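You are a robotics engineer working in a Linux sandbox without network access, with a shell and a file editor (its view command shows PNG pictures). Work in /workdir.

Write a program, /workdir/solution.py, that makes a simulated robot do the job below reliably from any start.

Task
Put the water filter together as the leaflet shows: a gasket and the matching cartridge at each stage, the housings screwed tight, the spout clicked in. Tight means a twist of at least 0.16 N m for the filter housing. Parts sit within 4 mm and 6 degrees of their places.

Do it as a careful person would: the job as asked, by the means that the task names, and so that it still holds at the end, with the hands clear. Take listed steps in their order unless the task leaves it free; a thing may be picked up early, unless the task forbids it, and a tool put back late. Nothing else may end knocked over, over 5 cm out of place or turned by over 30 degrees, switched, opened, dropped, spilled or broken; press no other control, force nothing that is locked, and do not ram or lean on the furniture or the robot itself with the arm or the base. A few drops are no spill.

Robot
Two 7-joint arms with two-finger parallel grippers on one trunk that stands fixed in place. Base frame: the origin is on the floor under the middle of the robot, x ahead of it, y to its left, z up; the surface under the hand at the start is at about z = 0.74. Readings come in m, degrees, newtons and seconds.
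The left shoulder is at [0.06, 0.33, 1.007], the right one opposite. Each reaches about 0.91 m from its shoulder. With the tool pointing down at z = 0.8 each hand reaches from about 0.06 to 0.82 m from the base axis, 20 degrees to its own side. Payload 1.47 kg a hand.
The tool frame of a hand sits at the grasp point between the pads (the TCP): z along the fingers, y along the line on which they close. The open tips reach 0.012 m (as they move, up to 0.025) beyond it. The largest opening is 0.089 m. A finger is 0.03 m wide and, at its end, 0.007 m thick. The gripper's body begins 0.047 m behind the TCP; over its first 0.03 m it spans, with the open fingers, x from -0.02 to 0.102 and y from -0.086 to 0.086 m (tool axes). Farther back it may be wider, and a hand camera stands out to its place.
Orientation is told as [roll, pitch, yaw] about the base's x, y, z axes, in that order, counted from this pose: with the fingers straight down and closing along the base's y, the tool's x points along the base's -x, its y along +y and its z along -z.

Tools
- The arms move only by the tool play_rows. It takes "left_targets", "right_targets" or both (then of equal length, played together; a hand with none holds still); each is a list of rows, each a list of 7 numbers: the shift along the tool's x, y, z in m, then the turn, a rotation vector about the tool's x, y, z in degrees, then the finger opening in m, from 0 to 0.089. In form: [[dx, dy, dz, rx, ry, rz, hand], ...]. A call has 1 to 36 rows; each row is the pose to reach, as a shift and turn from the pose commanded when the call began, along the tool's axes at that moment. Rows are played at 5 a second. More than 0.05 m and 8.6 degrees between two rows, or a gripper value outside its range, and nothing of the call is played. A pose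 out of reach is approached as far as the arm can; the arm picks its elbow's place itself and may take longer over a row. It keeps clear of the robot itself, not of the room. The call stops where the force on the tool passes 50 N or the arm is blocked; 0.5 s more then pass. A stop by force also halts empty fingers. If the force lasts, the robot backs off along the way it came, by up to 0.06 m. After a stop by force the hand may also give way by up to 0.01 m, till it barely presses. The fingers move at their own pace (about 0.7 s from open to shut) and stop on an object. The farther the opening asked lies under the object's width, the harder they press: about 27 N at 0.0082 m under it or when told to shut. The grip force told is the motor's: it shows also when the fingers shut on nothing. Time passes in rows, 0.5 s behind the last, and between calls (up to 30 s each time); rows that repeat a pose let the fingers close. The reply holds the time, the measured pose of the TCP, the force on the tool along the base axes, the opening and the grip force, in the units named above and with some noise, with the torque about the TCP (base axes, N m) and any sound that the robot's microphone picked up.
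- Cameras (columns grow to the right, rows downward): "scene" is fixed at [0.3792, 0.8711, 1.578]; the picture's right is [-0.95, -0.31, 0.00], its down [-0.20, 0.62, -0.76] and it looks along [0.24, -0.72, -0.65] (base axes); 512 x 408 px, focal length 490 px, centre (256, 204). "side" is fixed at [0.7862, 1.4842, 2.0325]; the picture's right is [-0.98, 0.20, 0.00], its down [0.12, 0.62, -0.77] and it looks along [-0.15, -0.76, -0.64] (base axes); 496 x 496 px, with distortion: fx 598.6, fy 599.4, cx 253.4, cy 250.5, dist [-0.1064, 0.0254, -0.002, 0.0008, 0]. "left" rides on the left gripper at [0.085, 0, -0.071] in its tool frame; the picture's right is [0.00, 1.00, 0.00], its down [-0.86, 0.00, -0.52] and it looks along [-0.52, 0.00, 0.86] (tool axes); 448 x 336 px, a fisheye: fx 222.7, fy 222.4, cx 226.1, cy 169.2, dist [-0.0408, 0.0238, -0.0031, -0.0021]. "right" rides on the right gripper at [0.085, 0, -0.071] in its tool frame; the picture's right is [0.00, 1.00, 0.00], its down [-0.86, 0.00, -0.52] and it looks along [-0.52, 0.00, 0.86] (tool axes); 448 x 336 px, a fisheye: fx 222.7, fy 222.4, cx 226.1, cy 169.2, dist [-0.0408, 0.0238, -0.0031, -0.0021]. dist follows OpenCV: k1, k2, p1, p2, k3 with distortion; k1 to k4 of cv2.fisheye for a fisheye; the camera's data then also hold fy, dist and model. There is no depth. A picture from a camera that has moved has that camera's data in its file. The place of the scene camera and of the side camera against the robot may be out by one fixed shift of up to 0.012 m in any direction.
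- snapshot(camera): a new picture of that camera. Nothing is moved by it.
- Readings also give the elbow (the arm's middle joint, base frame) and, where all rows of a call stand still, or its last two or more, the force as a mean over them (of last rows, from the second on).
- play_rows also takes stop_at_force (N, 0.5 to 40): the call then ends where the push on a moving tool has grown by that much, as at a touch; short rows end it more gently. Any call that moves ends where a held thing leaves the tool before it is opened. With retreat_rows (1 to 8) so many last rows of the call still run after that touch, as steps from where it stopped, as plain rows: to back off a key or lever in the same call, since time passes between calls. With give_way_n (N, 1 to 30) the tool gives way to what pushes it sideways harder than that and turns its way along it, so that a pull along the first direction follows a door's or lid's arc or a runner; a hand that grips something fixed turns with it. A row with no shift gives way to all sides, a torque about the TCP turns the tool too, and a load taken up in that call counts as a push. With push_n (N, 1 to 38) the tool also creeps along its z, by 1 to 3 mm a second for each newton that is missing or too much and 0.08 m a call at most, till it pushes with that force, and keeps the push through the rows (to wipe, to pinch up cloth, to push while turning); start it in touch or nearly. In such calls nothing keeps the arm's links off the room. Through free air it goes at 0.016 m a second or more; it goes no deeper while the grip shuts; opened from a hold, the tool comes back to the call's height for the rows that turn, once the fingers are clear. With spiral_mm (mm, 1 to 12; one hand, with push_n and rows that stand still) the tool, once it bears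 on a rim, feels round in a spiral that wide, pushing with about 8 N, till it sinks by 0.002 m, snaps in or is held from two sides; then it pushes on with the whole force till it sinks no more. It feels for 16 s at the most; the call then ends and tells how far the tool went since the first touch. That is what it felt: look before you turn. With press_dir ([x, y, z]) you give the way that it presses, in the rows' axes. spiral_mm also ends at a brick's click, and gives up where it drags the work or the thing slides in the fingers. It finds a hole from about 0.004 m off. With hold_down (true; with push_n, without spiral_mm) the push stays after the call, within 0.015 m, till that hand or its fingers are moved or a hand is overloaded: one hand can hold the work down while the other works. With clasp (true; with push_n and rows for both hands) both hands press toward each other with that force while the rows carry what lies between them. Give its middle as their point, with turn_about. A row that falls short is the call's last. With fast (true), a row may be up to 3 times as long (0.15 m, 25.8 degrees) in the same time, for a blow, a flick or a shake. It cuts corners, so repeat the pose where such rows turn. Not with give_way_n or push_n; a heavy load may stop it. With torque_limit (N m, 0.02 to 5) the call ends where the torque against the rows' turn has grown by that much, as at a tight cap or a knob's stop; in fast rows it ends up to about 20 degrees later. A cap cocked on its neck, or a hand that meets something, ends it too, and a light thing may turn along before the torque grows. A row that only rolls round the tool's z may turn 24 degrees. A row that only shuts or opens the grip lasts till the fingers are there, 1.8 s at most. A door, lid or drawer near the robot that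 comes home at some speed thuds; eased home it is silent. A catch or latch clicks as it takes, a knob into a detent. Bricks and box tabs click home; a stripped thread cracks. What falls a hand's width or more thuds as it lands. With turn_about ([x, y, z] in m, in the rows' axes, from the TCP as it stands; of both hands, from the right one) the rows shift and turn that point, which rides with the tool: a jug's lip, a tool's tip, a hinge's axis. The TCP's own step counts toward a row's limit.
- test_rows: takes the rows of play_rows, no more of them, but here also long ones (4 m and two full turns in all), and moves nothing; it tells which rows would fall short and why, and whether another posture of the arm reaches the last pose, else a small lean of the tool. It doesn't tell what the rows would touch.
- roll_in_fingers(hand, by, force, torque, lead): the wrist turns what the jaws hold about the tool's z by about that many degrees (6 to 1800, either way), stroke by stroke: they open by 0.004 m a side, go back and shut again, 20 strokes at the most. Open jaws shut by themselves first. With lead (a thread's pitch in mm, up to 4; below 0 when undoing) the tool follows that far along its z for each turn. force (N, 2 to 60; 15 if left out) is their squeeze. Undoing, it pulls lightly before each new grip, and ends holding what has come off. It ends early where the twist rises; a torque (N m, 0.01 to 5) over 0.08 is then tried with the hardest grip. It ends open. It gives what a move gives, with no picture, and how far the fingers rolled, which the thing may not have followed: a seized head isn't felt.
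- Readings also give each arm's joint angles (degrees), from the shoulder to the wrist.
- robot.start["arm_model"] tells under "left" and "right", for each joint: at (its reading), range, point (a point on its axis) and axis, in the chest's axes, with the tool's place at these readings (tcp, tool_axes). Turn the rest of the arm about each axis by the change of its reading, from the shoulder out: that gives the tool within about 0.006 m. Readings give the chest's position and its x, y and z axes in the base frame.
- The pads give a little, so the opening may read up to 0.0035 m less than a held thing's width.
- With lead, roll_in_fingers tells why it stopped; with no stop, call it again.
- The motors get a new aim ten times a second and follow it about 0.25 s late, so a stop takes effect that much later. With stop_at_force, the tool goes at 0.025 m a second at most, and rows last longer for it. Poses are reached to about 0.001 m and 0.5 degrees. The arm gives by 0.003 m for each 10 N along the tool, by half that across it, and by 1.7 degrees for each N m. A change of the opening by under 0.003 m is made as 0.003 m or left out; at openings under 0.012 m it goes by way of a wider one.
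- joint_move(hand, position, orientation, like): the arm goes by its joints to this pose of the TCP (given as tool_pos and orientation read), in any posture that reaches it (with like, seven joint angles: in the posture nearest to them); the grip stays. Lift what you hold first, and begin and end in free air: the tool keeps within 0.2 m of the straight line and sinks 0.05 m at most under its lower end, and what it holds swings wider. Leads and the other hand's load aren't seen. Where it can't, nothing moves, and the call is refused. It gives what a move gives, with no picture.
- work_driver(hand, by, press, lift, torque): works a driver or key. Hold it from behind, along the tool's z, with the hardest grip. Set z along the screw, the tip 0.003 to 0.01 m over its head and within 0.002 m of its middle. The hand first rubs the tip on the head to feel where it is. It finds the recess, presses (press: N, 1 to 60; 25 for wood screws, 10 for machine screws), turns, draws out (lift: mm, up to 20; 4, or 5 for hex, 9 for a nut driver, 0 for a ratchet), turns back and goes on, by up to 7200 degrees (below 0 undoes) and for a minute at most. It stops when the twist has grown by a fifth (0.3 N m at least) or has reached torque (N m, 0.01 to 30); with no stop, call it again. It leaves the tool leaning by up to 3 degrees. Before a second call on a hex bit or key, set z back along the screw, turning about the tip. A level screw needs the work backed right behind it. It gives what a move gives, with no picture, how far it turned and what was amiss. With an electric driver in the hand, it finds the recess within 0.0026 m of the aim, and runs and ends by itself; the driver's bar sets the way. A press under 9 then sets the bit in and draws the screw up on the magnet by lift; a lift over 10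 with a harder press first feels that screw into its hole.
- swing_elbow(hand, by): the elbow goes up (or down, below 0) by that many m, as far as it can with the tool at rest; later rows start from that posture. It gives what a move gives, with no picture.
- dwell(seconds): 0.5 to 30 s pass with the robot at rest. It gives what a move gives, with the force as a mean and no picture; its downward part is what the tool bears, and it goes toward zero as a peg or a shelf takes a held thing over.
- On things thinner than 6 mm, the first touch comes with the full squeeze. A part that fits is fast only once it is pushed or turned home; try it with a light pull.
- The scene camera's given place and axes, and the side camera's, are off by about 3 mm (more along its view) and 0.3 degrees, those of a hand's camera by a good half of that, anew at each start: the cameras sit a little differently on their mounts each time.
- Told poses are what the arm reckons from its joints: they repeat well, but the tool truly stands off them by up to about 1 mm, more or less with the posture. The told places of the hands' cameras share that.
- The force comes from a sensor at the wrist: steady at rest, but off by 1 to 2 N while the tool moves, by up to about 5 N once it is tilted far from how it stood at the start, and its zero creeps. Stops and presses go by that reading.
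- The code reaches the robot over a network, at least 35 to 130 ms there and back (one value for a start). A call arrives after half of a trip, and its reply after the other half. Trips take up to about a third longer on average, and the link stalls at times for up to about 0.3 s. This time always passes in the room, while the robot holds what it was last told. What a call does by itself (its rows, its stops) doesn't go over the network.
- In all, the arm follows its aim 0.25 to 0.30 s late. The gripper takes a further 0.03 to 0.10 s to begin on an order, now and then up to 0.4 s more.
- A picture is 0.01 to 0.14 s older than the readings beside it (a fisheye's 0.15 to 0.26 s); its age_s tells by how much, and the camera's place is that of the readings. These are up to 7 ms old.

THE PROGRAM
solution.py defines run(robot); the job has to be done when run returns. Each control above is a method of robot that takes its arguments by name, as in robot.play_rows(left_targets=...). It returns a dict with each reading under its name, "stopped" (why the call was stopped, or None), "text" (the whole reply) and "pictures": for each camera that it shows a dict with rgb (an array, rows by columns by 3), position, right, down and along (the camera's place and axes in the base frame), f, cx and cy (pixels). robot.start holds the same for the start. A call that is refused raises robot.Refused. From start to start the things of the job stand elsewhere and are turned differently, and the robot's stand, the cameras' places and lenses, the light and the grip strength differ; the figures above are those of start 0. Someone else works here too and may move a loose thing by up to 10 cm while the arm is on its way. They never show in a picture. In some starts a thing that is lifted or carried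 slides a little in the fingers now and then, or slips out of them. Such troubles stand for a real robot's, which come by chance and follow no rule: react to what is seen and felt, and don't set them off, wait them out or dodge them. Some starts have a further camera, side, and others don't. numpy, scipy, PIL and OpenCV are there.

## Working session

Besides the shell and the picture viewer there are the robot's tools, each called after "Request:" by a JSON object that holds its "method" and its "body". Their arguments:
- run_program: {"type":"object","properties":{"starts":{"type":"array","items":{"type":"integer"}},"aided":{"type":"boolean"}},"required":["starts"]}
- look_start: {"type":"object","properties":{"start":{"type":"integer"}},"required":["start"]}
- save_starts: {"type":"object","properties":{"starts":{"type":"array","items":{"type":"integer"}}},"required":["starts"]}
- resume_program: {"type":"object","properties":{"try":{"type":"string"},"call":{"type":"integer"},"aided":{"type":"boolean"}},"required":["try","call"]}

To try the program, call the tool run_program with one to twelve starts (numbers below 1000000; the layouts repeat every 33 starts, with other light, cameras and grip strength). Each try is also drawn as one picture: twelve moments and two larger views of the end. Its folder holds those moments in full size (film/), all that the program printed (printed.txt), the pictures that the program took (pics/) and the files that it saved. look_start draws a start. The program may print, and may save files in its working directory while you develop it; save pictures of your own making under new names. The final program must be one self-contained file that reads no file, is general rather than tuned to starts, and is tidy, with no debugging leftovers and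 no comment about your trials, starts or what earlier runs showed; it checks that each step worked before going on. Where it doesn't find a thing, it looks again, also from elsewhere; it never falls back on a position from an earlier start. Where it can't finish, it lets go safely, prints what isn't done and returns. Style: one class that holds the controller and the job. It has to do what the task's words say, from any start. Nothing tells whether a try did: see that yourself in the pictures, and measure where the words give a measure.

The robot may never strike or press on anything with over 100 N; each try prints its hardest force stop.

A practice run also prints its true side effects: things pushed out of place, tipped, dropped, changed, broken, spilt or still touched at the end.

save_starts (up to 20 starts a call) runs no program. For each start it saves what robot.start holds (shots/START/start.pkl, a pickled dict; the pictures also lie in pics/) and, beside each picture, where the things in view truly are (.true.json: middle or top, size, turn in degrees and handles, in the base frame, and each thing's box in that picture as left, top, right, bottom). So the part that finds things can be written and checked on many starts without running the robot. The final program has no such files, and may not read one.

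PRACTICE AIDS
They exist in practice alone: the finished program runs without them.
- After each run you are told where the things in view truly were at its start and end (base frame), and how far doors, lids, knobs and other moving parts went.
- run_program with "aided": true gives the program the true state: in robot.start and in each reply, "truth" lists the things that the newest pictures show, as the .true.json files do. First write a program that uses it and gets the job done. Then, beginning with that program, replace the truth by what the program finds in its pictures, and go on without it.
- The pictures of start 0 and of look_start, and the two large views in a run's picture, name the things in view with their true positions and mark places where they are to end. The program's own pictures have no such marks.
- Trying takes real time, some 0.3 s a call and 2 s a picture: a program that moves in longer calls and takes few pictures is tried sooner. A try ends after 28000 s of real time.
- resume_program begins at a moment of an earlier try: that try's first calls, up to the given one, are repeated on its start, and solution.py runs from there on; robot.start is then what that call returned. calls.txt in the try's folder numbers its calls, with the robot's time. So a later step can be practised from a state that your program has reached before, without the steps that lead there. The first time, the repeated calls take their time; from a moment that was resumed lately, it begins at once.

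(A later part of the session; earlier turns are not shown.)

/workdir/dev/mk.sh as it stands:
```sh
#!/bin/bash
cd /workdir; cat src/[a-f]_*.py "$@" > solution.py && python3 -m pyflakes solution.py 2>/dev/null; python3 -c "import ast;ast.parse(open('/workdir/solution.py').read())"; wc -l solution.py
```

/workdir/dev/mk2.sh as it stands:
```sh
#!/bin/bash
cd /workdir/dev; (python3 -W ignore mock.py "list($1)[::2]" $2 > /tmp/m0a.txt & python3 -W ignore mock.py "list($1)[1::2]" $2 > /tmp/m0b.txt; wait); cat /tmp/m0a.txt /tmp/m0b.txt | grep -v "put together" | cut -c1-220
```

```bash
cd /workdir && dev/mk2.sh "range(33)" 2>&1 | cut -c1-160; cat dev/dbg3.py; cat dev/final.py
```

```text
0 [] t 675 cpu 11 gL:4 gL:0 gL:0 mL:10 cL:10 sL:10 hR:18 hL:0 hR:10 hL:0 hR:0 hR:0 sR:2
2 [84] t 722 cpu 14 gL:0 gL:0 gL:0 mL:10 cL:0 sL:0 hR:0 RELAY(0) hL:0 hL:0 hR:18 hL:0 hR:0 RELAY(89) hL:0 hL:0 sR:2
4 [-8] t 707 cpu 14 gL:0 gL:0 gL:0 mL:0 cL:0 sL:0 hR:10 RELAY(10) hL:0 hL:0 hR:18 hL:0 hR:0 RELAY(89) hL:0 hL:0 sR:2
6 [] t 663 cpu 10 gL:4 gL:0 gL:0 mL:10 cL:10 sL:10 hR:18 hL:0 hR:10 hL:0 hR:0 x hR:0 sR:2
8 [] t 683 cpu 13 gL:0 gL:0 gL:0 mL:10 cL:0 sL:0 hR:10 RELAY(10) hL:0 hL:0 hR:18 hL:0 hR:10 hL:0 sR:2
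10 [] t 656 cpu 8 gL:4 gL:0 gL:0 mL:10 cL:0 sL:0 hR:18 hL:0 hR:10 hL:0 hR:0 hR:0 sR:2
12 [] t 653 cpu 14 gL:8 gL:0 gL:0 mL:18 cL:0 sL:0 hR:10 hL:0 hR:0 hR:0 hR:0 x hR:0 sR:2
14 [] t 667 cpu 7 gL:4 gL:0 gL:0 mL:10 cL:0 sL:0 hR:18 hL:0 hR:10 hL:0 hR:10 hR:0 sR:2
16 [] t 659 cpu 9 gL:0 gL:0 gL:0 mL:0 cL:0 sL:0 hR:25 hL:0 hR:18 hL:0 hR:10 hR:0 sR:2
18 [179] t 688 cpu 11 gL:8 gL:0 gL:0 mL:18 cL:0 sL:0 hR:10 hL:0 hR:0 hR:0 hR:45 RELAY(45) hR:0 hR:0 sR:2
20 [] t 670 cpu 7 gL:4 gL:0 gL:0 mL:10 cL:0 sL:0 hR:18 hL:0 hR:10 hL:0 hR:10 hR:0 sR:2
22 [-162] t 684 cpu 11 gL:4 gL:0 gL:0 mL:10 cL:0 sL:10 hR:18 hL:0 hR:10 hL:0 hR:45 RELAY(45) hR:0 hR:0 sR:2
24 [] t 658 cpu 11 gL:4 gL:0 gL:0 mL:10 cL:0 sL:10 hR:18 hL:0 hR:10 hL:0 hR:0 x hR:0 sR:2
26 [-2] t 703 cpu 9 gL:4 gL:0 gL:0 mL:10 cL:10 sL:10 hR:18 hL:0 hR:10 hL:0 hR:0 RELAY(89) hR:0 hR:0 sR:2
28 [4, -6] t 713 cpu 11 gL:4 gL:0 gL:0 mL:10 cL:0 sL:0 hR:18 hL:0 hR:0 RELAY(89) hR:10 hL:0 hR:0 RELAY(89) hR:0 hR:0 sR:2
30 [167, 120] t 717 cpu 13 gL:4 gL:0 gL:0 mL:10 cL:0 sL:0 hR:18 hL:0 hR:15 RELAY(75) hR:10 hL:0 hR:30 RELAY(60) hR:0 hR:0 sR:2
32 [-119] t 677 cpu 12 gL:8 gL:0 gL:0 mL:18 cL:0 sL:0 hR:10 hL:0 hR:10 hR:0 hR:15 RELAY(75) hR:0 hR:0 sR:2
1 [-177] t 691 cpu 8 gL:8 gL:0 gL:0 mL:10 cL:0 sL:0 hR:18 hL:0 hR:10 hL:0 hR:21 RELAY(75) hR:0 hR:0 sR:2
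3 [80] t 721 cpu 12 gL:0 gL:0 gL:0 mL:0 cL:0 sL:0 hR:10 RELAY(10) hL:0 x hL:0 hR:18 hL:0 hR:21 RELAY(75) hL:0 hL:0 sR:2
5 [165] t 685 cpu 11 gL:4 gL:0 gL:0 mL:10 cL:0 sL:0 hR:18 hL:0 hR:10 hL:0 hR:45 RELAY(45) hR:0 hR:0 sR:2
7 [] t 664 cpu 9 gL:4 gL:0 gL:0 mL:10 cL:0 sL:0 hR:18 hL:0 hR:10 hL:0 hR:10 hR:0 sR:2
9 [11] t 690 cpu 11 gL:0 gL:0 gL:0 mL:10 cL:0 sL:10 hR:25 hL:0 hR:18 hL:0 hR:0 RELAY(89) hR:10 hR:0 sR:2
11 [] t 659 cpu 7 gL:0 gL:0 gL:0 mL:10 cL:0 sL:0 hR:25 hL:0 hR:18 hL:0 hR:10 hR:0 sR:2
13 [-5, 7] t 717 cpu 8 gL:4 gL:0 gL:0 mL:10 cL:0 sL:0 hR:18 hL:0 hR:0 RELAY(89) hR:10 hL:0 hR:0 RELAY(89) hR:0 hR:0 sR:2
15 [] t 693 cpu 10 gL:0 gL:0 gL:0 mL:0 cL:0 sL:0 hR:10 RELAY(10) hL:0 hL:0 hR:18 hL:0 hR:10 hL:0 sR:2
17 [] t 650 cpu 8 gL:16 gL:4 gL:0 mL:18 cL:10 sL:0 hR:10 hL:0 hR:0 hR:0 hR:10 hR:0 sR:2
19 [] t 662 cpu 8 gL:0 gL:0 gL:0 mL:10 cL:0 sL:0 hR:25 hL:0 hR:18 hL:0 hR:10 hR:0 sR:2
21 [37] t 696 cpu 10 gL:4 gL:0 gL:0 mL:10 cL:0 sL:0 hR:18 hL:0 hR:10 hL:0 hR:0 RELAY(89) hR:0 hR:0 sR:2
23 [-85] t 680 cpu 10 gL:4 gL:0 gL:0 mL:10 cL:10 sL:0 hR:18 hL:0 hR:10 hL:0 hR:0 RELAY(89) hR:0 hR:0 sR:2
25 [-179] t 687 cpu 8 gL:4 gL:0 gL:0 mL:10 cL:0 sL:0 hR:18 hL:0 hR:10 hL:0 hR:0 RELAY(89) hR:0 hR:0 sR:2
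27 [-25] t 680 cpu 11 gL:4 gL:0 gL:0 mL:10 cL:0 sL:0 hR:18 hL:0 hR:10 hL:0 hR:0 RELAY(89) hR:0 hR:0 sR:2
29 [-165] t 683 cpu 8 gL:4 gL:0 gL:0 mL:10 cL:10 sL:0 hR:18 hL:0 hR:10 hL:0 hR:46 RELAY(45) hR:0 hR:0 sR:2
31 [148] t 692 cpu 11 gL:16 gL:4 gL:0 mL:18 cL:10 sL:0 hR:10 hL:0 hR:0 x hR:0 hR:15 RELAY(75) hR:0 hR:0 sR:2


import pickle, builtins, time, traceback, re
def log(*a):
    with open('log.txt','a') as f: builtins.print(*a,file=f)
np.set_printoptions(precision=1,suppress=True,linewidth=200)
def mm(v): return '['+' '.join('%.1f'%(1000*x) for x in np.atleast_1d(v))+']'
def print(*a): log('!!',*a); builtins.print(*a)
class Dbg(FilterAssembler):
    def __init__(s,robot):
        super().__init__(robot); s.views=[]; s.tag=''; s.truth=[]; s.ncall=0; s.tv=0; s.states={}; s.nc=0
    def t(s): return '%d/%d'%(s.readings['time_s'],s.ncall)
    def squeeze(s,h): return s.readings[h+'_finger_force']
    def J(s,h): return 'J'+str([int(j) for j in s.joints(h)])
    def command(s,name,**k):
        r=super().command(name,**k); s.ncall+=1
        if name=='snapshot':
            s.truth=r.get('truth') or []; h=k['camera']
            p=dict(r['pictures'][h]); p['rgb']=cv2.imencode('.png',p['rgb'])[1]
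            s.views.append(dict(tag=s.tag,hand=h,pic=p,pose=s.pose(h),gap=s.gap(h),truth=s.truth,mount=s.mounting[h].copy(),load=s.load[h] and vars(s.load[h]).copy(),oload=s.load[other(h)] and vars(s.held(other(h))).copy(),opose=s.pose(other(h)),ogap=s.gap(other(h)),things=[vars(t).copy() for t in s.things()],t=s.t()))
        heard=[l for l in r['text'].split('\n') if l.startswith('heard') or 'leant' in l or 'touch' in l and 'stopped' not in l]
        if heard: log('  ',s.t(),name,heard)
        if r['stopped'] and 'changed by as much' not in r['stopped']: log('  ',s.t(),name,'STOP',r['stopped'][:160])
        if name=='roll_in_fingers': log('  ',s.t(),'rolled',r['fingers rolled'],r['strokes'],mm(s.pose(k['hand'])[0]))
        if 'spiral_mm' in k: log('  ',s.t(),'FEEL')
        return r
    def err(s,part):
        T=[t for t in s.truth if part.kind in t['name']]
        if not T: return 'tilt %.1f'%lean_of(part)
        c=middle(part)
        if part.kind=='spout': c=c-0.028*part.axes[:,0]
        t=min(T,key=lambda t:np.linalg.norm(np.array(t['centre'])-c)); e=c-t['centre']
        if part.kind in('base','tray'): e[2]=0
        return 'err %s tilt %.1f/%s'%(mm(e),lean_of(part),t['tilt'])+(' yaw %.1f/%s'%(bearing(part.axes[:,0]),t['yaw']+90) if part.kind in('base','tray','spout') else '')
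    def borne_out(s,part,views,others,**k):
        ok=super().borne_out(part,views,others,**k)
        if views:
            ev=evidence(part,views,others)
            if ok or len(views)<3 or ev[1]>0.25: log('    ','v%d'%(len(s.views)-1),part.kind,'OK' if ok else 'NO',len(views),'ev %.2f %.2f %.2f'%ev,'sc %.2f'%(ev[1]+ev[2]/2),mm(middle(part)),s.err(part))
        return ok
    def arm_can(s,hand,poses):
        ok=super().arm_can(hand,poses); s.ncall+=1; s.nc+=not ok
        return ok
    def travel(s,hand,p,frame,**k):
        s.nc=0; ok=super().travel(hand,p,frame,**k)
        if not ok or s.nc: log('  ',s.t(),'travel ok' if ok else 'TRAVEL FAILED',hand,mm(p),frame[:,2],'tw %d lag %.1f cannot %d'%(s.twist(hand,p,frame),s.lag(hand),s.nc),s.J(hand))
        return ok
    def straighten(s,hand):
        a=s.J(hand); super().straighten(hand); log('  ',s.t(),'STRAIGHTEN',hand,a,s.J(hand))
    def attempt(s,step,*a):
        s.tag=step.__name__+str(a); log(s.t(),s.tag,'cpu %d'%time.process_time())
        s.states[s.ncall]=pickle.dumps({k:v for k,v in vars(s).items() if k not in('robot','views','states','readings','truth','steps')})
        return super().attempt(step,*a)
    def close_on(s,hand,kind,p,frame):
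        try: super().close_on(hand,kind,p,frame)
        finally: log('  ',s.t(),'grip',hand,kind,'lean %d twist %d'%(angle_between(frame[:,2],-UP),s.twist(hand,p,frame)),'gap',s.gap(hand),s.squeeze(hand),'miss',mm(s.pose(hand)[0]-p),'Fz',s.readings[hand+'_wrist_force'][2])
    def lower(s,hand,z,*a,**k):
        r=super().lower(hand,z,*a,**k); log('  ',s.t(),'lower to',mm(z),'got',mm(s.held(hand).foot),'F',s.readings[hand+'_wrist_force'],'gap',s.gap(hand),s.squeeze(hand),'lean %d twist %d'%(angle_between(s.aim[hand][1][:,2],-UP),s.twist_now(hand))); return r
    def inspect_load(s,hand):
        a=s.load[hand]; r=super().inspect_load(hand); b=s.load[hand]
        log('     in hand change',r,mm(b.foot-a.foot),np.degrees(Rotation.from_matrix(b.axes@a.axes.T).as_rotvec())); return r
    def fit_load(s,hand,view,slides,swings,play):
        l,sc=super().fit_load(hand,view,slides,swings,play); p=moved(l,s.pose(hand)); log('       fit_load v%d'%(len(s.views)-1),len(slides),len(swings),'score %.2f'%sc,s.err(p)); return l,sc
    def set_down(s,hand):
        log('  ',s.t(),'SET DOWN'); return super().set_down(hand)
    def scan(s,*a,**k):
        log('  ',s.t(),'scan',a,k); return super().scan(*a,**k)
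def go(s,f):
    t0=time.time()
    try: f()
    except Exception: log(traceback.format_exc()); builtins.print('CRASHED')
    finally: log(s.t(),'real %d'%(time.time()-t0)); pickle.dump(s.views,open('views.pkl','wb')); pickle.dump(s.states,open('states.pkl','wb'))
def run(robot):
    s=Dbg(robot); go(s,s.assemble)


def run(robot):
    FilterAssembler(robot).assemble()
```

```bash
cd /workdir && dev/mk.sh dev/dbg3.py && awk 'length>120' src/*.py | head
```

```text
1675 solution.py
# The manners of travel, in the order in which they are tried: the room to keep, a first step aside, and how far to rise.
```

Request:
{"method": "run_program", "body": {"starts": [228,300,301,302,303,304,305,306,307,308,309,310]}}

```text
start 228: the program ran to its end; ended at 1021 s after 574 calls; force stops 0; side effects: none; picture: runs/045_start228/film.png
truly, at the start (base frame, m): rubber gasket middle [0.667, 0.439, 0.755], turned -92.0 degrees; sediment cartridge middle [0.749, 0.349, 0.791], turned -92.0 degrees; rubber gasket middle [0.665, 0.351, 0.755], turned -92.0 degrees; carbon cartridge middle [0.746, 0.261, 0.791], turned -92.0 degrees; rubber gasket middle [0.662, 0.263, 0.755], turned -92.0 degrees; mineral cartridge middle [0.772, 0.457, 0.791], turned 129.0 degrees; filter housing middle [0.717, -0.29, 0.773], turned -60.0 degrees; filter housing middle [0.744, -0.378, 0.804], turned -80.0 degrees; filter housing middle [0.712, -0.47, 0.773], turned -13.0 degrees; gooseneck spout middle [0.628, -0.354, 0.837], turned -80.0 degrees; filter base middle [0.645, -0.012, 0.772], turned -90.0 degrees
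truly, at the end (base frame, m): rubber gasket middle [0.645, 0.106, 0.775], turned -135.0 degrees; sediment cartridge middle [0.645, 0.107, 0.835], turned -120.0 degrees; rubber gasket middle [0.645, 0.018, 0.775], turned -91.0 degrees; carbon cartridge middle [0.644, 0.019, 0.835], turned -121.0 degrees; rubber gasket middle [0.644, -0.07, 0.775], turned -106.0 degrees; mineral cartridge middle [0.644, -0.069, 0.835], turned 83.0 degrees; filter housing middle [0.644, 0.018, 0.838], turned -165.0 degrees; filter housing middle [0.645, 0.106, 0.838], turned -8.0 degrees; filter housing middle [0.644, -0.07, 0.838], turned -140.0 degrees; gooseneck spout middle [0.615, -0.146, 0.867], turned -89.0 degrees
truly, parts that move: tall freezer door turns from 0 (shut) to 112 (open) degrees: 0 at the start, 0 to 0 on the way, 0 at the end
Trouble: the mineral slipped out of the fingers.
The water filter is put together.

start 300: the program ran to its end; ended at 1039 s after 601 calls; force stops 0; side effects: none; picture: runs/045_start300/film.png
truly, at the start (base frame, m): rubber gasket middle [0.645, 0.511, 0.755], turned -86.0 degrees; sediment cartridge middle [0.735, 0.429, 0.791], turned -86.0 degrees; rubber gasket middle [0.652, 0.423, 0.755], turned -86.0 degrees; carbon cartridge middle [0.718, 0.368, 0.791], turned -11.0 degrees; rubber gasket middle [0.658, 0.335, 0.755], turned -86.0 degrees; mineral cartridge middle [0.73, 0.538, 0.791], turned -92.0 degrees; filter housing middle [0.763, -0.198, 0.804], turned -96.0 degrees; filter housing middle [0.753, -0.286, 0.804], turned -96.0 degrees; filter housing middle [0.675, -0.325, 0.773], turned -100.0 degrees; gooseneck spout middle [0.648, -0.23, 0.837], turned -96.0 degrees; filter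 base middle [0.645, 0.088, 0.772], turned -90.0 degrees; parts tray middle [0.723, -0.283, 0.759], turned -96.0 degrees
truly, at the end (base frame, m): rubber gasket middle [0.645, 0.207, 0.775], turned -136.0 degrees; sediment cartridge middle [0.646, 0.207, 0.835], turned -105.0 degrees; rubber gasket middle [0.644, 0.119, 0.775], turned -136.0 degrees; carbon cartridge middle [0.644, 0.119, 0.835], turned -31.0 degrees; rubber gasket middle [0.642, 0.031, 0.775], turned -119.0 degrees; mineral cartridge middle [0.643, 0.032, 0.835], turned -56.0 degrees; filter housing middle [0.645, 0.207, 0.838], turned -39.0 degrees; filter housing middle [0.644, 0.119, 0.838], turned -42.0 degrees; filter housing middle [0.642, 0.031, 0.838], turned -161.0 degrees; gooseneck spout middle [0.613, -0.045, 0.867], turned -90.0 degrees; parts tray middle [0.694, 0.426, 0.746], turned -86.0 degrees
Trouble: the mineral slipped out of the fingers.
The water filter is put together.

start 301: the program ran to its end; ended at 903 s after 503 calls; force stops 0; side effects: none; picture: runs/045_start301/film.png
truly, at the start (base frame, m): rubber gasket middle [0.661, 0.524, 0.755], turned -90.0 degrees; sediment cartridge middle [0.745, 0.435, 0.791], turned -90.0 degrees; rubber gasket middle [0.661, 0.436, 0.755], turned -90.0 degrees; carbon cartridge middle [0.744, 0.347, 0.791], turned -90.0 degrees; rubber gasket middle [0.66, 0.348, 0.755], turned -90.0 degrees; mineral cartridge middle [0.731, 0.507, 0.791], turned -5.0 degrees; filter housing middle [0.753, -0.19, 0.804], turned -94.0 degrees; filter housing middle [0.747, -0.278, 0.804], turned -94.0 degrees; filter housing middle [0.711, -0.371, 0.773], turned 172.0 degrees; gooseneck spout middle [0.64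, -0.226, 0.837], turned -94.0 degrees; parts tray middle [0.703, 0.436, 0.746], turned -90.0 degrees; filter base middle [0.645, 0.088, 0.772], turned -90.0 degrees
truly, at the end (base frame, m): rubber gasket middle [0.645, 0.206, 0.775], turned -136.0 degrees; sediment cartridge middle [0.646, 0.207, 0.835], turned -121.0 degrees; rubber gasket middle [0.644, 0.12, 0.775], turned -136.0 degrees; carbon cartridge middle [0.644, 0.119, 0.835], turned -105.0 degrees; rubber gasket middle [0.642, 0.031, 0.775], turned -91.0 degrees; mineral cartridge middle [0.643, 0.031, 0.835], turned -51.0 degrees; filter housing middle [0.645, 0.207, 0.838], turned -39.0 degrees; filter housing middle [0.644, 0.119, 0.838], turned -53.0 degrees; filter housing middle [0.642, 0.031, 0.838], turned -145.0 degrees; gooseneck spout middle [0.613, -0.045, 0.867], turned -90.0 degrees; parts tray middle [0.703, 0.435, 0.746], turned -90.0 degrees
truly, parts that move: tall freezer door turns from 0 (shut) to 112 (open) degrees: 0 at the start, 0 to 0 on the way, 0 at the end
The water filter is put together.

start 302: the program ran to its end; ended at 876 s after 471 calls; force stops 0; side effects: none; picture: runs/045_start302/film.png
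truly, at the start (base frame, m): rubber gasket middle [0.663, 0.404, 0.755], turned -90.0 degrees; sediment cartridge middle [0.736, 0.312, 0.791], turned -135.0 degrees; rubber gasket middle [0.663, 0.316, 0.755], turned -90.0 degrees; carbon cartridge middle [0.725, 0.206, 0.791], turned -81.0 degrees; rubber gasket middle [0.663, 0.228, 0.755], turned -90.0 degrees; mineral cartridge middle [0.752, 0.38, 0.791], turned 39.0 degrees; filter housing middle [0.795, -0.295, 0.804], turned -37.0 degrees; filter housing middle [0.757, -0.376, 0.804], turned -107.0 degrees; filter housing middle [0.708, -0.434, 0.773], turned -15.0 degrees; gooseneck spout middle [0.655, -0.296, 0.837], turned -107.0 degrees
truly, at the end (base frame, m): rubber gasket middle [0.644, 0.105, 0.775], turned -136.0 degrees; sediment cartridge middle [0.644, 0.105, 0.835], turned -150.0 degrees; rubber gasket middle [0.644, 0.017, 0.775], turned -151.0 degrees; carbon cartridge middle [0.643, 0.017, 0.835], turned -97.0 degrees; rubber gasket middle [0.642, -0.07, 0.775], turned -16.0 degrees; mineral cartridge middle [0.643, -0.07, 0.835], turned -7.0 degrees; filter housing middle [0.644, 0.106, 0.838], turned 2.0 degrees; filter housing middle [0.643, 0.018, 0.838], turned -69.0 degrees; filter housing middle [0.642, -0.07, 0.838], turned 141.0 degrees; gooseneck spout middle [0.613, -0.147, 0.867], turned -89.0 degrees
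The water filter is put together.

start 303: the program ran to its end; ended at 815 s after 436 calls; force stops 0; side effects: none; picture: runs/045_start303/film.png
truly, at the start (base frame, m): rubber gasket middle [0.688, 0.406, 0.755], turned -92.0 degrees; sediment cartridge middle [0.769, 0.316, 0.791], turned -92.0 degrees; rubber gasket middle [0.685, 0.318, 0.755], turned -92.0 degrees; carbon cartridge middle [0.766, 0.228, 0.791], turned -92.0 degrees; rubber gasket middle [0.682, 0.23, 0.755], turned -92.0 degrees; mineral cartridge middle [0.772, 0.404, 0.791], turned -92.0 degrees; filter housing middle [0.76, -0.264, 0.804], turned -96.0 degrees; filter housing middle [0.769, -0.361, 0.804], turned -74.0 degrees; filter housing middle [0.743, -0.44, 0.804], turned -96.0 degrees; gooseneck spout middle [0.646, -0.298, 0.837], turned -95.0 degrees; filter base middle [0.645, -0.012, 0.772], turned -90.0 degrees
truly, at the end (base frame, m): rubber gasket middle [0.647, 0.106, 0.775], turned -91.0 degrees; sediment cartridge middle [0.647, 0.106, 0.835], turned -121.0 degrees; rubber gasket middle [0.646, 0.019, 0.775], turned -92.0 degrees; carbon cartridge middle [0.646, 0.018, 0.835], turned -106.0 degrees; rubber gasket middle [0.643, -0.07, 0.775], turned -106.0 degrees; mineral cartridge middle [0.643, -0.07, 0.835], turned -137.0 degrees; filter housing middle [0.647, 0.106, 0.838], turned -69.0 degrees; filter housing middle [0.645, 0.019, 0.838], turned -48.0 degrees; filter housing middle [0.643, -0.069, 0.838], turned -52.0 degrees; gooseneck spout middle [0.613, -0.145, 0.867], turned -90.0 degrees
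The water filter is put together.

start 304: the program ran to its end; ended at 1570 s after 993 calls; force stops 1, the hardest at 59 N; side effects: purifier jar2 on the floor; picture: runs/045_start304/film.png
truly, at the start (base frame, m): rubber gasket middle [0.665, 0.413, 0.755], turned -94.0 degrees; sediment cartridge middle [0.743, 0.319, 0.791], turned -94.0 degrees; rubber gasket middle [0.659, 0.325, 0.755], turned -94.0 degrees; carbon cartridge middle [0.76, 0.254, 0.791], turned 135.0 degrees; rubber gasket middle [0.653, 0.238, 0.755], turned -94.0 degrees; mineral cartridge middle [0.73, 0.395, 0.791], turned -126.0 degrees; filter housing middle [0.754, -0.256, 0.804], turned -67.0 degrees; filter housing middle [0.75, -0.355, 0.804], turned -79.0 degrees; filter housing middle [0.789, -0.451, 0.804], turned 117.0 degrees; gooseneck spout middle [0.634, -0.332, 0.837], turned -79.0 degrees
truly, at the end (base frame, m): rubber gasket middle [0.551, 0.174, 0.775], turned -125.0 degrees; sediment cartridge middle [0.552, 0.174, 0.835], turned -120.0 degrees; rubber gasket middle [0.567, 0.087, 0.775], turned -80.0 degrees; carbon cartridge middle [0.566, 0.087, 0.835], turned 99.0 degrees; rubber gasket middle [0.581, 0.0, 0.775], turned -96.0 degrees; mineral cartridge middle [0.582, 0.0, 0.835], turned -140.0 degrees; filter housing middle [0.552, 0.174, 0.838], turned -25.0 degrees; filter housing middle [0.567, 0.087, 0.843], turned 144.0 degrees; filter housing middle [0.502, -0.15, 0.029], turned -61.0 degrees; gooseneck spout middle [0.634, -0.332, 0.837], turned -79.0 degrees
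Trouble: the housing doesn't go down to its seat.
Trouble: the right arm was stopped: stopped in row 12 (right hand): the force on the tool passed its limit at 59 N (the readings are from after the stop); the commanded pose is now the measured one.
Trouble: the housing is not where it was.
Trouble: the housing slipped out of the fingers.
Trouble: no housing is to be found.
Trouble: no housing is to be found.
Trouble: no housing is to be found.
Trouble: no housing is to be found.
Trouble: no housing is to be found.
Trouble: no housing is to be found.
Not done: put on the middle housing, tighten the middle housing, put on the right housing, tighten the right housing, click the spout in.

start 305: the program ran to its end; ended at 868 s after 465 calls; force stops 0; side effects: none; picture: runs/045_start305/film.png
truly, at the start (base frame, m): rubber gasket middle [0.692, 0.515, 0.755], turned -99.0 degrees; sediment cartridge middle [0.755, 0.39, 0.791], turned -148.0 degrees; rubber gasket middle [0.678, 0.429, 0.755], turned -99.0 degrees; carbon cartridge middle [0.746, 0.328, 0.791], turned -99.0 degrees; rubber gasket middle [0.663, 0.342, 0.755], turned -99.0 degrees; mineral cartridge middle [0.775, 0.502, 0.791], turned -99.0 degrees; filter housing middle [0.75, -0.16, 0.804], turned -94.0 degrees; filter housing middle [0.744, -0.248, 0.804], turned -94.0 degrees; filter housing middle [0.737, -0.336, 0.804], turned -94.0 degrees; gooseneck spout middle [0.637, -0.196, 0.837], turned -94.0 degrees; parts tray middle [0.719, 0.422, 0.746], turned -99.0 degrees; filter base middle [0.645, 0.088, 0.772], turned -90.0 degrees
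truly, at the end (base frame, m): rubber gasket middle [0.649, 0.206, 0.775], turned -137.0 degrees; sediment cartridge middle [0.649, 0.207, 0.835], turned -169.0 degrees; rubber gasket middle [0.645, 0.119, 0.775], turned -137.0 degrees; carbon cartridge middle [0.645, 0.119, 0.835], turned -122.0 degrees; rubber gasket middle [0.641, 0.03, 0.775], turned -152.0 degrees; mineral cartridge middle [0.641, 0.031, 0.835], turned -152.0 degrees; filter housing middle [0.649, 0.207, 0.838], turned -42.0 degrees; filter housing middle [0.645, 0.119, 0.838], turned -100.0 degrees; filter housing middle [0.641, 0.031, 0.838], turned -55.0 degrees; gooseneck spout middle [0.61, -0.045, 0.867], turned -91.0 degrees
The water filter is put together.

start 306: the program ran to its end; ended at 993 s after 542 calls; force stops 0; side effects: none; picture: runs/045_start306/film.png
truly, at the start (base frame, m): rubber gasket middle [0.688, 0.462, 0.755], turned -92.0 degrees; sediment cartridge middle [0.769, 0.371, 0.791], turned -92.0 degrees; rubber gasket middle [0.685, 0.374, 0.755], turned -92.0 degrees; carbon cartridge middle [0.764, 0.308, 0.791], turned -67.0 degrees; rubber gasket middle [0.683, 0.286, 0.755], turned -92.0 degrees; mineral cartridge middle [0.771, 0.459, 0.791], turned -92.0 degrees; filter housing middle [0.735, -0.203, 0.804], turned -90.0 degrees; filter housing middle [0.714, -0.29, 0.773], turned -169.0 degrees; filter housing middle [0.735, -0.379, 0.804], turned -90.0 degrees; gooseneck spout middle [0.625, -0.247, 0.837], turned -90.0 degrees
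truly, at the end (base frame, m): rubber gasket middle [0.646, 0.156, 0.775], turned -136.0 degrees; sediment cartridge middle [0.646, 0.157, 0.835], turned -111.0 degrees; rubber gasket middle [0.644, 0.069, 0.775], turned -91.0 degrees; carbon cartridge middle [0.645, 0.068, 0.835], turned -62.0 degrees; rubber gasket middle [0.643, -0.018, 0.775], turned -91.0 degrees; mineral cartridge middle [0.643, -0.019, 0.835], turned -140.0 degrees; filter housing middle [0.646, 0.157, 0.838], turned -53.0 degrees; filter housing middle [0.643, -0.019, 0.838], turned -148.0 degrees; filter housing middle [0.645, 0.069, 0.838], turned -23.0 degrees; gooseneck spout middle [0.613, -0.095, 0.867], turned -90.0 degrees
Trouble: the carbon slipped out of the fingers.
The water filter is put together.

start 307: the program ran to its end; ended at 950 s after 549 calls; force stops 0; side effects: none; picture: runs/045_start307/film.png
truly, at the start (base frame, m): rubber gasket middle [0.668, 0.416, 0.755], turned -94.0 degrees; sediment cartridge middle [0.732, 0.338, 0.791], turned 84.0 degrees; rubber gasket middle [0.663, 0.328, 0.755], turned -94.0 degrees; carbon cartridge middle [0.741, 0.235, 0.791], turned -94.0 degrees; rubber gasket middle [0.657, 0.24, 0.755], turned -94.0 degrees; mineral cartridge middle [0.752, 0.411, 0.791], turned -94.0 degrees; filter housing middle [0.759, -0.251, 0.804], turned -97.0 degrees; filter housing middle [0.757, -0.349, 0.804], turned 82.0 degrees; filter housing middle [0.739, -0.426, 0.804], turned -97.0 degrees; gooseneck spout middle [0.645, -0.282, 0.837], turned -97.0 degrees; filter base middle [0.645, -0.012, 0.772], turned -90.0 degrees; parts tray middle [0.719, -0.335, 0.759], turned -97.0 degrees
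truly, at the end (base frame, m): rubber gasket middle [0.647, 0.108, 0.775], turned -136.0 degrees; sediment cartridge middle [0.647, 0.108, 0.835], turned 56.0 degrees; rubber gasket middle [0.645, 0.02, 0.775], turned -92.0 degrees; carbon cartridge middle [0.646, 0.02, 0.835], turned -92.0 degrees; rubber gasket middle [0.643, -0.068, 0.775], turned -106.0 degrees; mineral cartridge middle [0.643, -0.069, 0.835], turned -137.0 degrees; filter housing middle [0.648, 0.107, 0.838], turned -85.0 degrees; filter housing middle [0.645, 0.019, 0.838], turned 95.0 degrees; filter housing middle [0.643, -0.069, 0.838], turned -54.0 degrees; gooseneck spout middle [0.612, -0.145, 0.867], turned -89.0 degrees
Trouble: the carbon slipped out of the fingers.
Trouble: the carbon slipped out of the fingers.
Trouble: the right arm was stopped: stopped in row 2 (right hand): the arm was blocked (forearm on something outside); the commanded pose is now the measured one.
The water filter is put together.

start 308: the program ran to its end; ended at 833 s after 442 calls; force stops 0; side effects: none; picture: runs/045_start308/film.png
truly, at the start (base frame, m): rubber gasket middle [0.675, 0.489, 0.755], turned -97.0 degrees; sediment cartridge middle [0.759, 0.408, 0.791], turned 28.0 degrees; rubber gasket middle [0.664, 0.402, 0.755], turned -97.0 degrees; carbon cartridge middle [0.755, 0.333, 0.791], turned 86.0 degrees; rubber gasket middle [0.654, 0.315, 0.755], turned -97.0 degrees; mineral cartridge middle [0.765, 0.505, 0.791], turned 76.0 degrees; filter housing middle [0.767, -0.231, 0.804], turned -100.0 degrees; filter housing middle [0.752, -0.317, 0.804], turned -100.0 degrees; filter housing middle [0.665, -0.395, 0.804], turned -132.0 degrees; gooseneck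 spout middle [0.65, -0.255, 0.837], turned -100.0 degrees; parts tray middle [0.706, 0.397, 0.746], turned -97.0 degrees; filter base middle [0.645, 0.038, 0.772], turned -90.0 degrees
truly, at the end (base frame, m): rubber gasket middle [0.645, 0.155, 0.775], turned -136.0 degrees; sediment cartridge middle [0.645, 0.155, 0.835], turned 4.0 degrees; rubber gasket middle [0.643, 0.068, 0.775], turned -136.0 degrees; carbon cartridge middle [0.644, 0.068, 0.835], turned 62.0 degrees; rubber gasket middle [0.643, -0.02, 0.775], turned -91.0 degrees; mineral cartridge middle [0.643, -0.021, 0.835], turned 30.0 degrees; filter housing middle [0.646, 0.156, 0.838], turned -84.0 degrees; filter housing middle [0.644, 0.068, 0.838], turned -84.0 degrees; filter housing middle [0.643, -0.02, 0.838], turned 3.0 degrees; gooseneck spout middle [0.614, -0.096, 0.867], turned -90.0 degrees; parts tray middle [0.706, 0.398, 0.746], turned -97.0 degrees
The water filter is put together.

start 309: the program ran to its end; ended at 876 s after 466 calls; force stops 0; side effects: none; picture: runs/045_start309/film.png
truly, at the start (base frame, m): rubber gasket middle [0.67, 0.37, 0.755], turned -92.0 degrees; sediment cartridge middle [0.732, 0.303, 0.791], turned 145.0 degrees; rubber gasket middle [0.667, 0.282, 0.755], turned -92.0 degrees; carbon cartridge middle [0.751, 0.214, 0.791], turned 136.0 degrees; rubber gasket middle [0.663, 0.195, 0.755], turned -92.0 degrees; mineral cartridge middle [0.764, 0.383, 0.791], turned -87.0 degrees; filter housing middle [0.745, -0.293, 0.804], turned -179.0 degrees; filter housing middle [0.735, -0.391, 0.804], turned -90.0 degrees; filter housing middle [0.735, -0.479, 0.804], turned -90.0 degrees; gooseneck spout middle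 [0.625, -0.347, 0.837], turned -90.0 degrees; parts tray middle [0.705, -0.391, 0.759], turned -90.0 degrees; filter base middle [0.645, -0.062, 0.772], turned -90.0 degrees
truly, at the end (base frame, m): rubber gasket middle [0.645, 0.056, 0.775], turned -91.0 degrees; sediment cartridge middle [0.645, 0.056, 0.835], turned 118.0 degrees; rubber gasket middle [0.643, -0.032, 0.775], turned -91.0 degrees; carbon cartridge middle [0.644, -0.032, 0.835], turned 123.0 degrees; rubber gasket middle [0.642, -0.12, 0.775], turned -106.0 degrees; mineral cartridge middle [0.643, -0.12, 0.835], turned -135.0 degrees; filter housing middle [0.645, 0.056, 0.838], turned -128.0 degrees; filter housing middle [0.644, -0.032, 0.838], turned -98.0 degrees; filter housing middle [0.642, -0.12, 0.838], turned -77.0 degrees; gooseneck spout middle [0.613, -0.196, 0.867], turned -90.0 degrees
Trouble: the carbon slipped out of the fingers.
The water filter is put together.

start 310: the program ran to its end; ended at 1021 s after 571 calls; force stops 0; side effects: none; picture: runs/045_start310/film.png
truly, at the start (base frame, m): rubber gasket middle [0.663, 0.404, 0.755], turned -90.0 degrees; sediment cartridge middle [0.734, 0.283, 0.791], turned -45.0 degrees; rubber gasket middle [0.663, 0.316, 0.755], turned -90.0 degrees; carbon cartridge middle [0.747, 0.228, 0.791], turned -90.0 degrees; rubber gasket middle [0.663, 0.228, 0.755], turned -90.0 degrees; mineral cartridge middle [0.747, 0.404, 0.791], turned -90.0 degrees; filter housing middle [0.726, -0.231, 0.773], turned -173.0 degrees; filter housing middle [0.738, -0.33, 0.804], turned -91.0 degrees; filter housing middle [0.692, -0.432, 0.773], turned 175.0 degrees; gooseneck spout middle [0.628, -0.284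, 0.837], turned -91.0 degrees
truly, at the end (base frame, m): rubber gasket middle [0.646, 0.106, 0.775], turned -136.0 degrees; sediment cartridge middle [0.646, 0.107, 0.835], turned -60.0 degrees; rubber gasket middle [0.645, 0.018, 0.775], turned -121.0 degrees; carbon cartridge middle [0.645, 0.019, 0.835], turned -105.0 degrees; rubber gasket middle [0.643, -0.069, 0.775], turned -106.0 degrees; mineral cartridge middle [0.644, -0.07, 0.835], turned -152.0 degrees; filter housing middle [0.645, 0.019, 0.838], turned -145.0 degrees; filter housing middle [0.646, 0.107, 0.838], turned -53.0 degrees; filter housing middle [0.644, -0.069, 0.838], turned -128.0 degrees; gooseneck spout middle [0.615, -0.145, 0.867], turned -90.0 degrees
Trouble: the mineral slipped out of the fingers.
Trouble: the carbon slipped out of the fingers.
The water filter is put together.
```

```bash
cd /workdir && grep -n "fit_housing(1" runs/045_start304/log.txt; awk '/fit_housing\(1/{f=1} f' runs/045_start304/log.txt | cut -c1-210 | head -90
```

```text
116:517/300 fit_housing(1,) cpu 24
517/300 fit_housing(1,) cpu 24
     v55 housing OK 1 ev 0.63 0.75 0.62 sc 1.06 [750.2 -354.0 804.5] tilt 0.0
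     v56 housing OK 1 ev 0.76 0.66 0.58 sc 0.95 [749.7 -354.6 804.5] tilt 0.0
   536/315 grip right housing lean 10 twist 224 gap 0.0572 25.5 miss [-0.3 0.2 -0.0] Fz 0.3
   548/319 lower to [726.0] got [525.1 0.5 740.3] F [0.0, -0.2, -0.3] gap 0.0572 25.1 lean 9 twist 222
       fit_load v57 1 1 score 0.84 tilt 1.0
       fit_load v57 1 1 score 0.84 tilt 1.0
     in hand change True [-1.6 -0.1 -0.3] [ 0.  -0.8  0. ]
     v58 base OK 1 ev 0.57 0.74 0.59 sc 1.03 [642.9 -12.5 740.0] tilt 0.0
       fit_load v58 1 1 score 0.92 tilt 0.5
   566/332 lower to [808.5] got [642.7 17.8 807.9] F [0.0, -0.6, -1.1] gap 0.0576 25.3 lean 10 twist 210
   569/333 lower to [775.5] got [643.8 18.7 787.3] F [3.0, 1.6, -2.4] gap 0.0576 25.3 lean 10 twist 210
   587/334 play_rows ['the right tool went since the first touch: [0.0001, 0.0, -0.0002]']
   587/334 FEEL
!! Trouble: the housing doesn't go down to its seat.
   594/337 play_rows ['heard: thud']
   594/337 play_rows STOP stopped in row 12 (right hand): the force on the tool passed its limit at 59 N (the readings are from after the stop); the commanded pose is now the measured on
!! Trouble: the right arm was stopped: stopped in row 12 (right hand): the force on the tool passed its limit at 59 N (the readings are from after the stop); the commanded pose is now the measured one.
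   598/340 TRAVEL FAILED right [525.1 -0.0 877.3] [ 0.2  0.1 -1. ] tw 173 lag 0.0 cannot 0 J[41, 18, -5, 112, 2, 38, 4]
   603/343 lower to [726.0] got [529.4 2.4 761.0] F [1.9, 0.2, 0.6] gap 0.0561 25.9 lean 11 twist 110
       fit_load v59 1 1 score 0.27 tilt 1.6
       fit_load v59 7 17 score 0.48 tilt 3.9
       fit_load v59 1 1 score 0.26 tilt 1.5
     in hand change True [0.0 0.0 0.0] [0. 0. 0.]
   605/345 SET DOWN
       fit_load v60 1 1 score 0.32 tilt 1.2
       fit_load v60 7 17 score 0.47 tilt 2.0
       fit_load v60 1 1 score 0.29 tilt 1.2
     in hand change True [0.0 0.0 0.0] [0. 0. 0.]
   617/351 lower to [725.0] got [527.9 2.1 746.0] F [1.1, 2.2, -1.0] gap 0.0561 25.6 lean 11 twist 110
     v61 housing NO 1 ev 0.62 0.16 0.05 sc 0.18 [529.4 0.8 800.5] tilt 0.0
!! Trouble: the housing is not where it was.
     v63 housing NO 2 ev 0.86 0.14 0.01 sc 0.15 [642.7 17.2 842.3] tilt 2.1
   639/365 scan (0, (15, 55, 95), 0.34, 0.7) {}
   657/373 STRAIGHTEN right J[168, -37, -110, 82, -42, 81, -106] J[-14, -32, -1, 134, 0, 78, -128]
     v66 housing NO 3 ev 0.99 0.42 0.26 sc 0.55 [516.0 58.5 765.7] tilt 89.0
     v66 housing NO 3 ev 0.99 0.35 0.13 sc 0.42 [503.9 53.0 767.9] tilt 91.5
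     v66 housing NO 3 ev 0.99 0.40 0.17 sc 0.48 [547.2 66.1 770.7] tilt 86.1
     v66 housing NO 3 ev 0.82 0.38 0.18 sc 0.46 [536.1 95.8 800.5] tilt 0.0
     v66 housing NO 3 ev 0.99 0.26 0.11 sc 0.32 [533.9 63.5 773.6] tilt 94.2
     v66 housing NO 3 ev 0.99 0.28 0.13 sc 0.35 [522.5 60.9 770.7] tilt 92.4
     v66 housing NO 3 ev 0.99 0.27 0.16 sc 0.35 [498.8 48.3 768.8] tilt 91.2
     v66 housing NO 3 ev 0.99 0.32 0.18 sc 0.41 [540.1 95.1 786.3] tilt 109.4
     v66 housing NO 3 ev 0.99 0.27 0.19 sc 0.36 [539.2 100.0 784.7] tilt 110.8
     v66 housing NO 3 ev 0.99 0.36 0.07 sc 0.40 [552.2 66.3 773.8] tilt 85.7
   663/379 scan (0.35, (15, 55, 95), 0.34, 0.7) {}
     v69 tray OK 3 ev 0.99 0.99 0.98 sc 1.48 [699.7 322.4 740.0] tilt 0.0
     v69 housing NO 3 ev 0.90 0.50 0.06 sc 0.53 [522.3 172.7 773.6] tilt 90.0
     v69 housing NO 3 ev 0.99 0.27 0.15 sc 0.34 [786.6 230.0 773.4] tilt 96.4
     v69 housing NO 3 ev 0.72 0.27 0.02 sc 0.29 [501.6 138.0 772.7] tilt 85.2
   677/390 scan (-0.35, (15, 55, 95), 0.34, 0.7) {}
     v72 tray OK 3 ev 0.90 0.96 0.95 sc 1.44 [719.4 -360.7 740.0] tilt 0.0
     v72 housing OK 3 ev 0.99 0.82 0.57 sc 1.11 [789.4 -452.5 804.5] tilt 0.0
     v72 spout OK 3 ev 0.99 0.61 0.31 sc 0.77 [660.6 -327.3 836.8] tilt 1.6
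     v72 housing NO 3 ev 0.66 0.36 0.20 sc 0.46 [521.8 -166.3 767.6] tilt 94.7
     v72 housing NO 3 ev 0.98 0.27 0.07 sc 0.31 [611.2 -231.4 784.2] tilt 113.5
     v72 housing NO 3 ev 0.93 0.46 0.10 sc 0.51 [631.3 -235.0 769.9] tilt 96.9
     v72 housing NO 3 ev 0.98 0.39 0.07 sc 0.42 [503.3 -185.2 764.9] tilt 95.5
     v72 housing NO 3 ev 0.96 0.29 0.08 sc 0.33 [532.8 -204.7 768.8] tilt 76.8
     v72 housing NO 3 ev 0.99 0.36 0.08 sc 0.40 [597.9 -230.9 785.6] tilt 111.1
     v72 housing NO 3 ev 0.99 0.33 0.17 sc 0.42 [513.0 -194.0 766.3] tilt 82.5
     v72 housing NO 3 ev 0.99 0.28 0.05 sc 0.31 [476.6 -283.0 773.2] tilt 86.7
     v72 housing NO 3 ev 0.68 0.36 0.19 sc 0.45 [522.6 -167.5 767.7] tilt 93.2
     v72 housing NO 3 ev 0.73 0.32 0.06 sc 0.35 [509.8 -175.2 765.5] tilt 82.5
     v72 housing NO 3 ev 0.84 0.25 -0.01 sc 0.25 [553.9 -206.6 770.1] tilt 90.9
   693/401 scan (0, (0, 35, 75, 120), 0.3, 0.63) {}
     v76 housing NO 4 ev 0.99 0.39 0.22 sc 0.50 [514.4 58.8 767.5] tilt 93.5
     v76 housing NO 4 ev 0.99 0.34 0.15 sc 0.42 [531.2 59.5 769.8] tilt 94.4
     v76 housing NO 4 ev 0.99 0.42 0.10 sc 0.46 [542.7 62.0 775.9] tilt 82.8
     v76 housing NO 4 ev 0.99 0.30 0.14 sc 0.37 [536.2 64.0 770.5] tilt 93.3
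     v76 housing NO 4 ev 0.99 0.30 0.14 sc 0.37 [476.3 53.2 774.6] tilt 90.5
     v76 housing NO 4 ev 0.92 0.31 0.19 sc 0.41 [483.6 155.2 771.6] tilt 95.1
     v76 housing NO 4 ev 0.99 0.27 0.12 sc 0.33 [445.8 87.4 769.0] tilt 87.7
     v76 housing NO 4 ev 0.97 0.32 0.11 sc 0.38 [561.5 -115.4 772.4] tilt 91.2
     v76 housing NO 4 ev 0.99 0.32 0.12 sc 0.38 [538.9 -34.3 768.6] tilt 88.8
     v76 housing NO 4 ev 0.99 0.26 0.08 sc 0.31 [454.6 47.2 770.9] tilt 86.1
     v76 housing NO 4 ev 0.99 0.32 0.14 sc 0.39 [534.6 -18.2 771.5] tilt 91.3
     v76 housing NO 4 ev 0.99 0.31 0.07 sc 0.34 [504.2 49.0 767.6] tilt 89.7
   707/413 scan (0.35, (0, 35, 75, 120), 0.3, 0.63) {}
   725/420 STRAIGHTEN left J[106, -52, -81, 108, -56, 79, -143] J[-11, -24, -11, 128, -4, 76, -145]
     v80 tray OK 4 ev 0.99 0.87 0.94 sc 1.34 [699.7 322.3 740.0] tilt 0.0
     v80 housing NO 4 ev 0.78 0.30 0.08 sc 0.35 [466.7 142.2 774.3] tilt 84.8
     v80 housing NO 4 ev 0.99 0.28 0.17 sc 0.37 [784.9 230.9 771.9] tilt 94.0
     v80 housing NO 4 ev 0.96 0.26 0.04 sc 0.28 [483.7 157.1 770.5] tilt 89.2
     v80 housing NO 4 ev 0.93 0.30 0.04 sc 0.32 [466.0 159.2 772.8] tilt 91.5
     v80 housing NO 4 ev 0.99 0.27 0.17 sc 0.35 [786.0 231.4 770.8] tilt 93.7
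     v80 housing NO 4 ev 0.99 0.25 0.03 sc 0.27 [526.4 170.0 772.3] tilt 93.8
   733/429 scan (-0.35, (0, 35, 75, 120), 0.3, 0.63) {}
     v84 tray OK 4 ev 0.89 0.90 0.89 sc 1.35 [719.5 -359.9 740.0] tilt 0.0
     v84 housing OK 4 ev 0.99 0.81 0.46 sc 1.03 [789.6 -451.7 804.5] tilt 0.0
```

```bash
cd /workdir && grep -n -B25 -A14 "forearm on something" runs/045_start307/log.txt | cut -c1-210 | head -80; cat dev/pm.py
```

```text
145-   594/396 rolled 1068.0 8 [645.0 108.4 890.8]
146-596/397 fit_housing(1,) cpu 31
147-     v74 housing OK 1 ev 0.64 0.71 0.60 sc 1.01 [758.3 -349.8 804.5] tilt 0.0
148-     v75 housing OK 1 ev 0.77 0.75 0.58 sc 1.05 [757.5 -349.9 804.5] tilt 0.0
149-   614/412 grip right housing lean 10 twist 237 gap 0.0571 25.8 miss [0.3 0.4 0.0] Fz 0.5
150-   626/416 lower to [726.0] got [524.9 1.1 740.1] F [-0.1, 0.4, -0.1] gap 0.0571 26.2 lean 10 twist 221
151-       fit_load v76 1 1 score 0.85 tilt 0.4
152-       fit_load v76 1 1 score 0.85 tilt 0.4
153-     in hand change True [-0.6 0.2 -0.1] [-0.1  0.1 -0. ]
154-     v77 base OK 1 ev 0.58 0.74 0.61 sc 1.04 [644.9 -10.7 740.0] tilt 0.0
155-       fit_load v77 1 1 score 0.84 tilt 0.4
156-   642/429 lower to [808.5] got [645.4 18.7 807.7] F [-0.1, 0.3, -0.9] gap 0.0571 25.7 lean 9 twist 210
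157-   646/430 lower to [775.5] got [645.6 18.1 783.3] F [0.2, 0.2, 0.2] gap 0.0571 26.0 lean 10 twist 210
158-     v78 housing OK 1 ev 0.77 0.76 0.39 sc 0.95 [645.2 18.8 844.0] tilt 0.7
159-650/433 screw_housing(1,) cpu 33
160-     v79 base OK 1 ev 0.45 0.89 0.56 sc 1.17 [643.5 -12.4 740.0] tilt 0.0
161-   666/444 grip left housing lean 0 twist 270 gap 0.0571 25.9 miss [-0.6 0.2 0.3] Fz 0.2
162-   736/445 roll_in_fingers STOP the twist at the wrist rose to the torque asked for
163-   736/445 rolled 1068.0 8 [645.2 19.7 889.3]
164-737/446 fit_housing(2,) cpu 33
165-     v80 housing OK 1 ev 0.74 0.83 0.56 sc 1.11 [739.2 -426.0 804.5] tilt 0.0
166-   748/453 joint_move ['the right forearm leant on something, up to 20 N']
167-   748/453 joint_move STOP stopped (right hand): the arm was blocked; the commanded pose is now the measured one
168-   748/453 STRAIGHTEN right J[150, -53, -126, 47, -40, 92, -1] J[125, -44, -108, 61, -31, 94, -4]
169-   750/455 play_rows ['the right forearm leant on something, up to 60 N']
170:   750/455 play_rows STOP stopped in row 2 (right hand): the arm was blocked (forearm on something outside); the commanded pose is now the measured one
171:!! Trouble: the right arm was stopped: stopped in row 2 (right hand): the arm was blocked (forearm on something outside); the commanded pose is now the measured one.
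172-   755/457 STRAIGHTEN right J[120, -42, -106, 67, -31, 90, -3] J[-16, -32, 0, 134, 0, 78, -25]
173-     v81 housing OK 1 ev 0.74 0.78 0.54 sc 1.05 [739.2 -425.9 804.5] tilt 0.0
174-     v82 housing OK 1 ev 0.87 0.64 0.54 sc 0.91 [739.7 -426.9 804.5] tilt 0.0
175-   769/470 grip right housing lean 0 twist 196 gap 0.0581 25.8 miss [0.0 -0.3 0.6] Fz 0.4
176-   780/474 lower to [726.0] got [525.0 -80.0 740.9] F [-0.3, -0.1, 0.8] gap 0.0581 25.9 lean 0 twist 195
177-       fit_load v83 1 1 score 1.00 tilt 0.1
178-       fit_load v83 1 1 score 1.01 tilt 0.1
179-     in hand change True [-1.3 -0.2 -0.0] [ 0.1 -0.1 -0. ]
180-     v84 base OK 1 ev 0.30 0.87 0.85 sc 1.29 [644.4 -9.7 740.0] tilt 0.0
181-       fit_load v84 1 1 score 0.99 tilt 0.2
182-   797/487 lower to [808.5] got [642.7 -68.1 809.0] F [-0.1, 0.0, -1.0] gap 0.0581 25.9 lean 0 twist 199
183-   800/488 lower to [775.5] got [643.3 -68.8 783.8] F [2.1, -0.8, -1.4] gap 0.0581 26.3 lean 0 twist 199
184-     v85 housing OK 1 ev 0.84 0.79 0.32 sc 0.95 [643.4 -68.8 844.0] tilt 0.7
185-804/491 screw_housing(2,) cpu 36
import sys,glob,cv2,numpy as np
run,lo,hi=sys.argv[1],int(sys.argv[2]),int(sys.argv[3]); n=int(sys.argv[4]) if len(sys.argv)>4 else 4
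F=sorted((int(f.split('/')[-1].split('_')[0]),f) for f in glob.glob(f'/workdir/runs/{run}/pics/*.png')); F=[f for i,f in F if lo<=i<=hi]
I=[]
for f in F:
    im=cv2.resize(cv2.imread(f),(448,336)); cv2.putText(im,f.split('/')[-1],(5,18),0,0.6,(0,255,255),2); I.append(im)
while len(I)%n: I.append(0*I[0])
cv2.imwrite('/workdir/view/v1.png',np.vstack([np.hstack(I[i:i+n]) for i in range(0,len(I),n)]))
```

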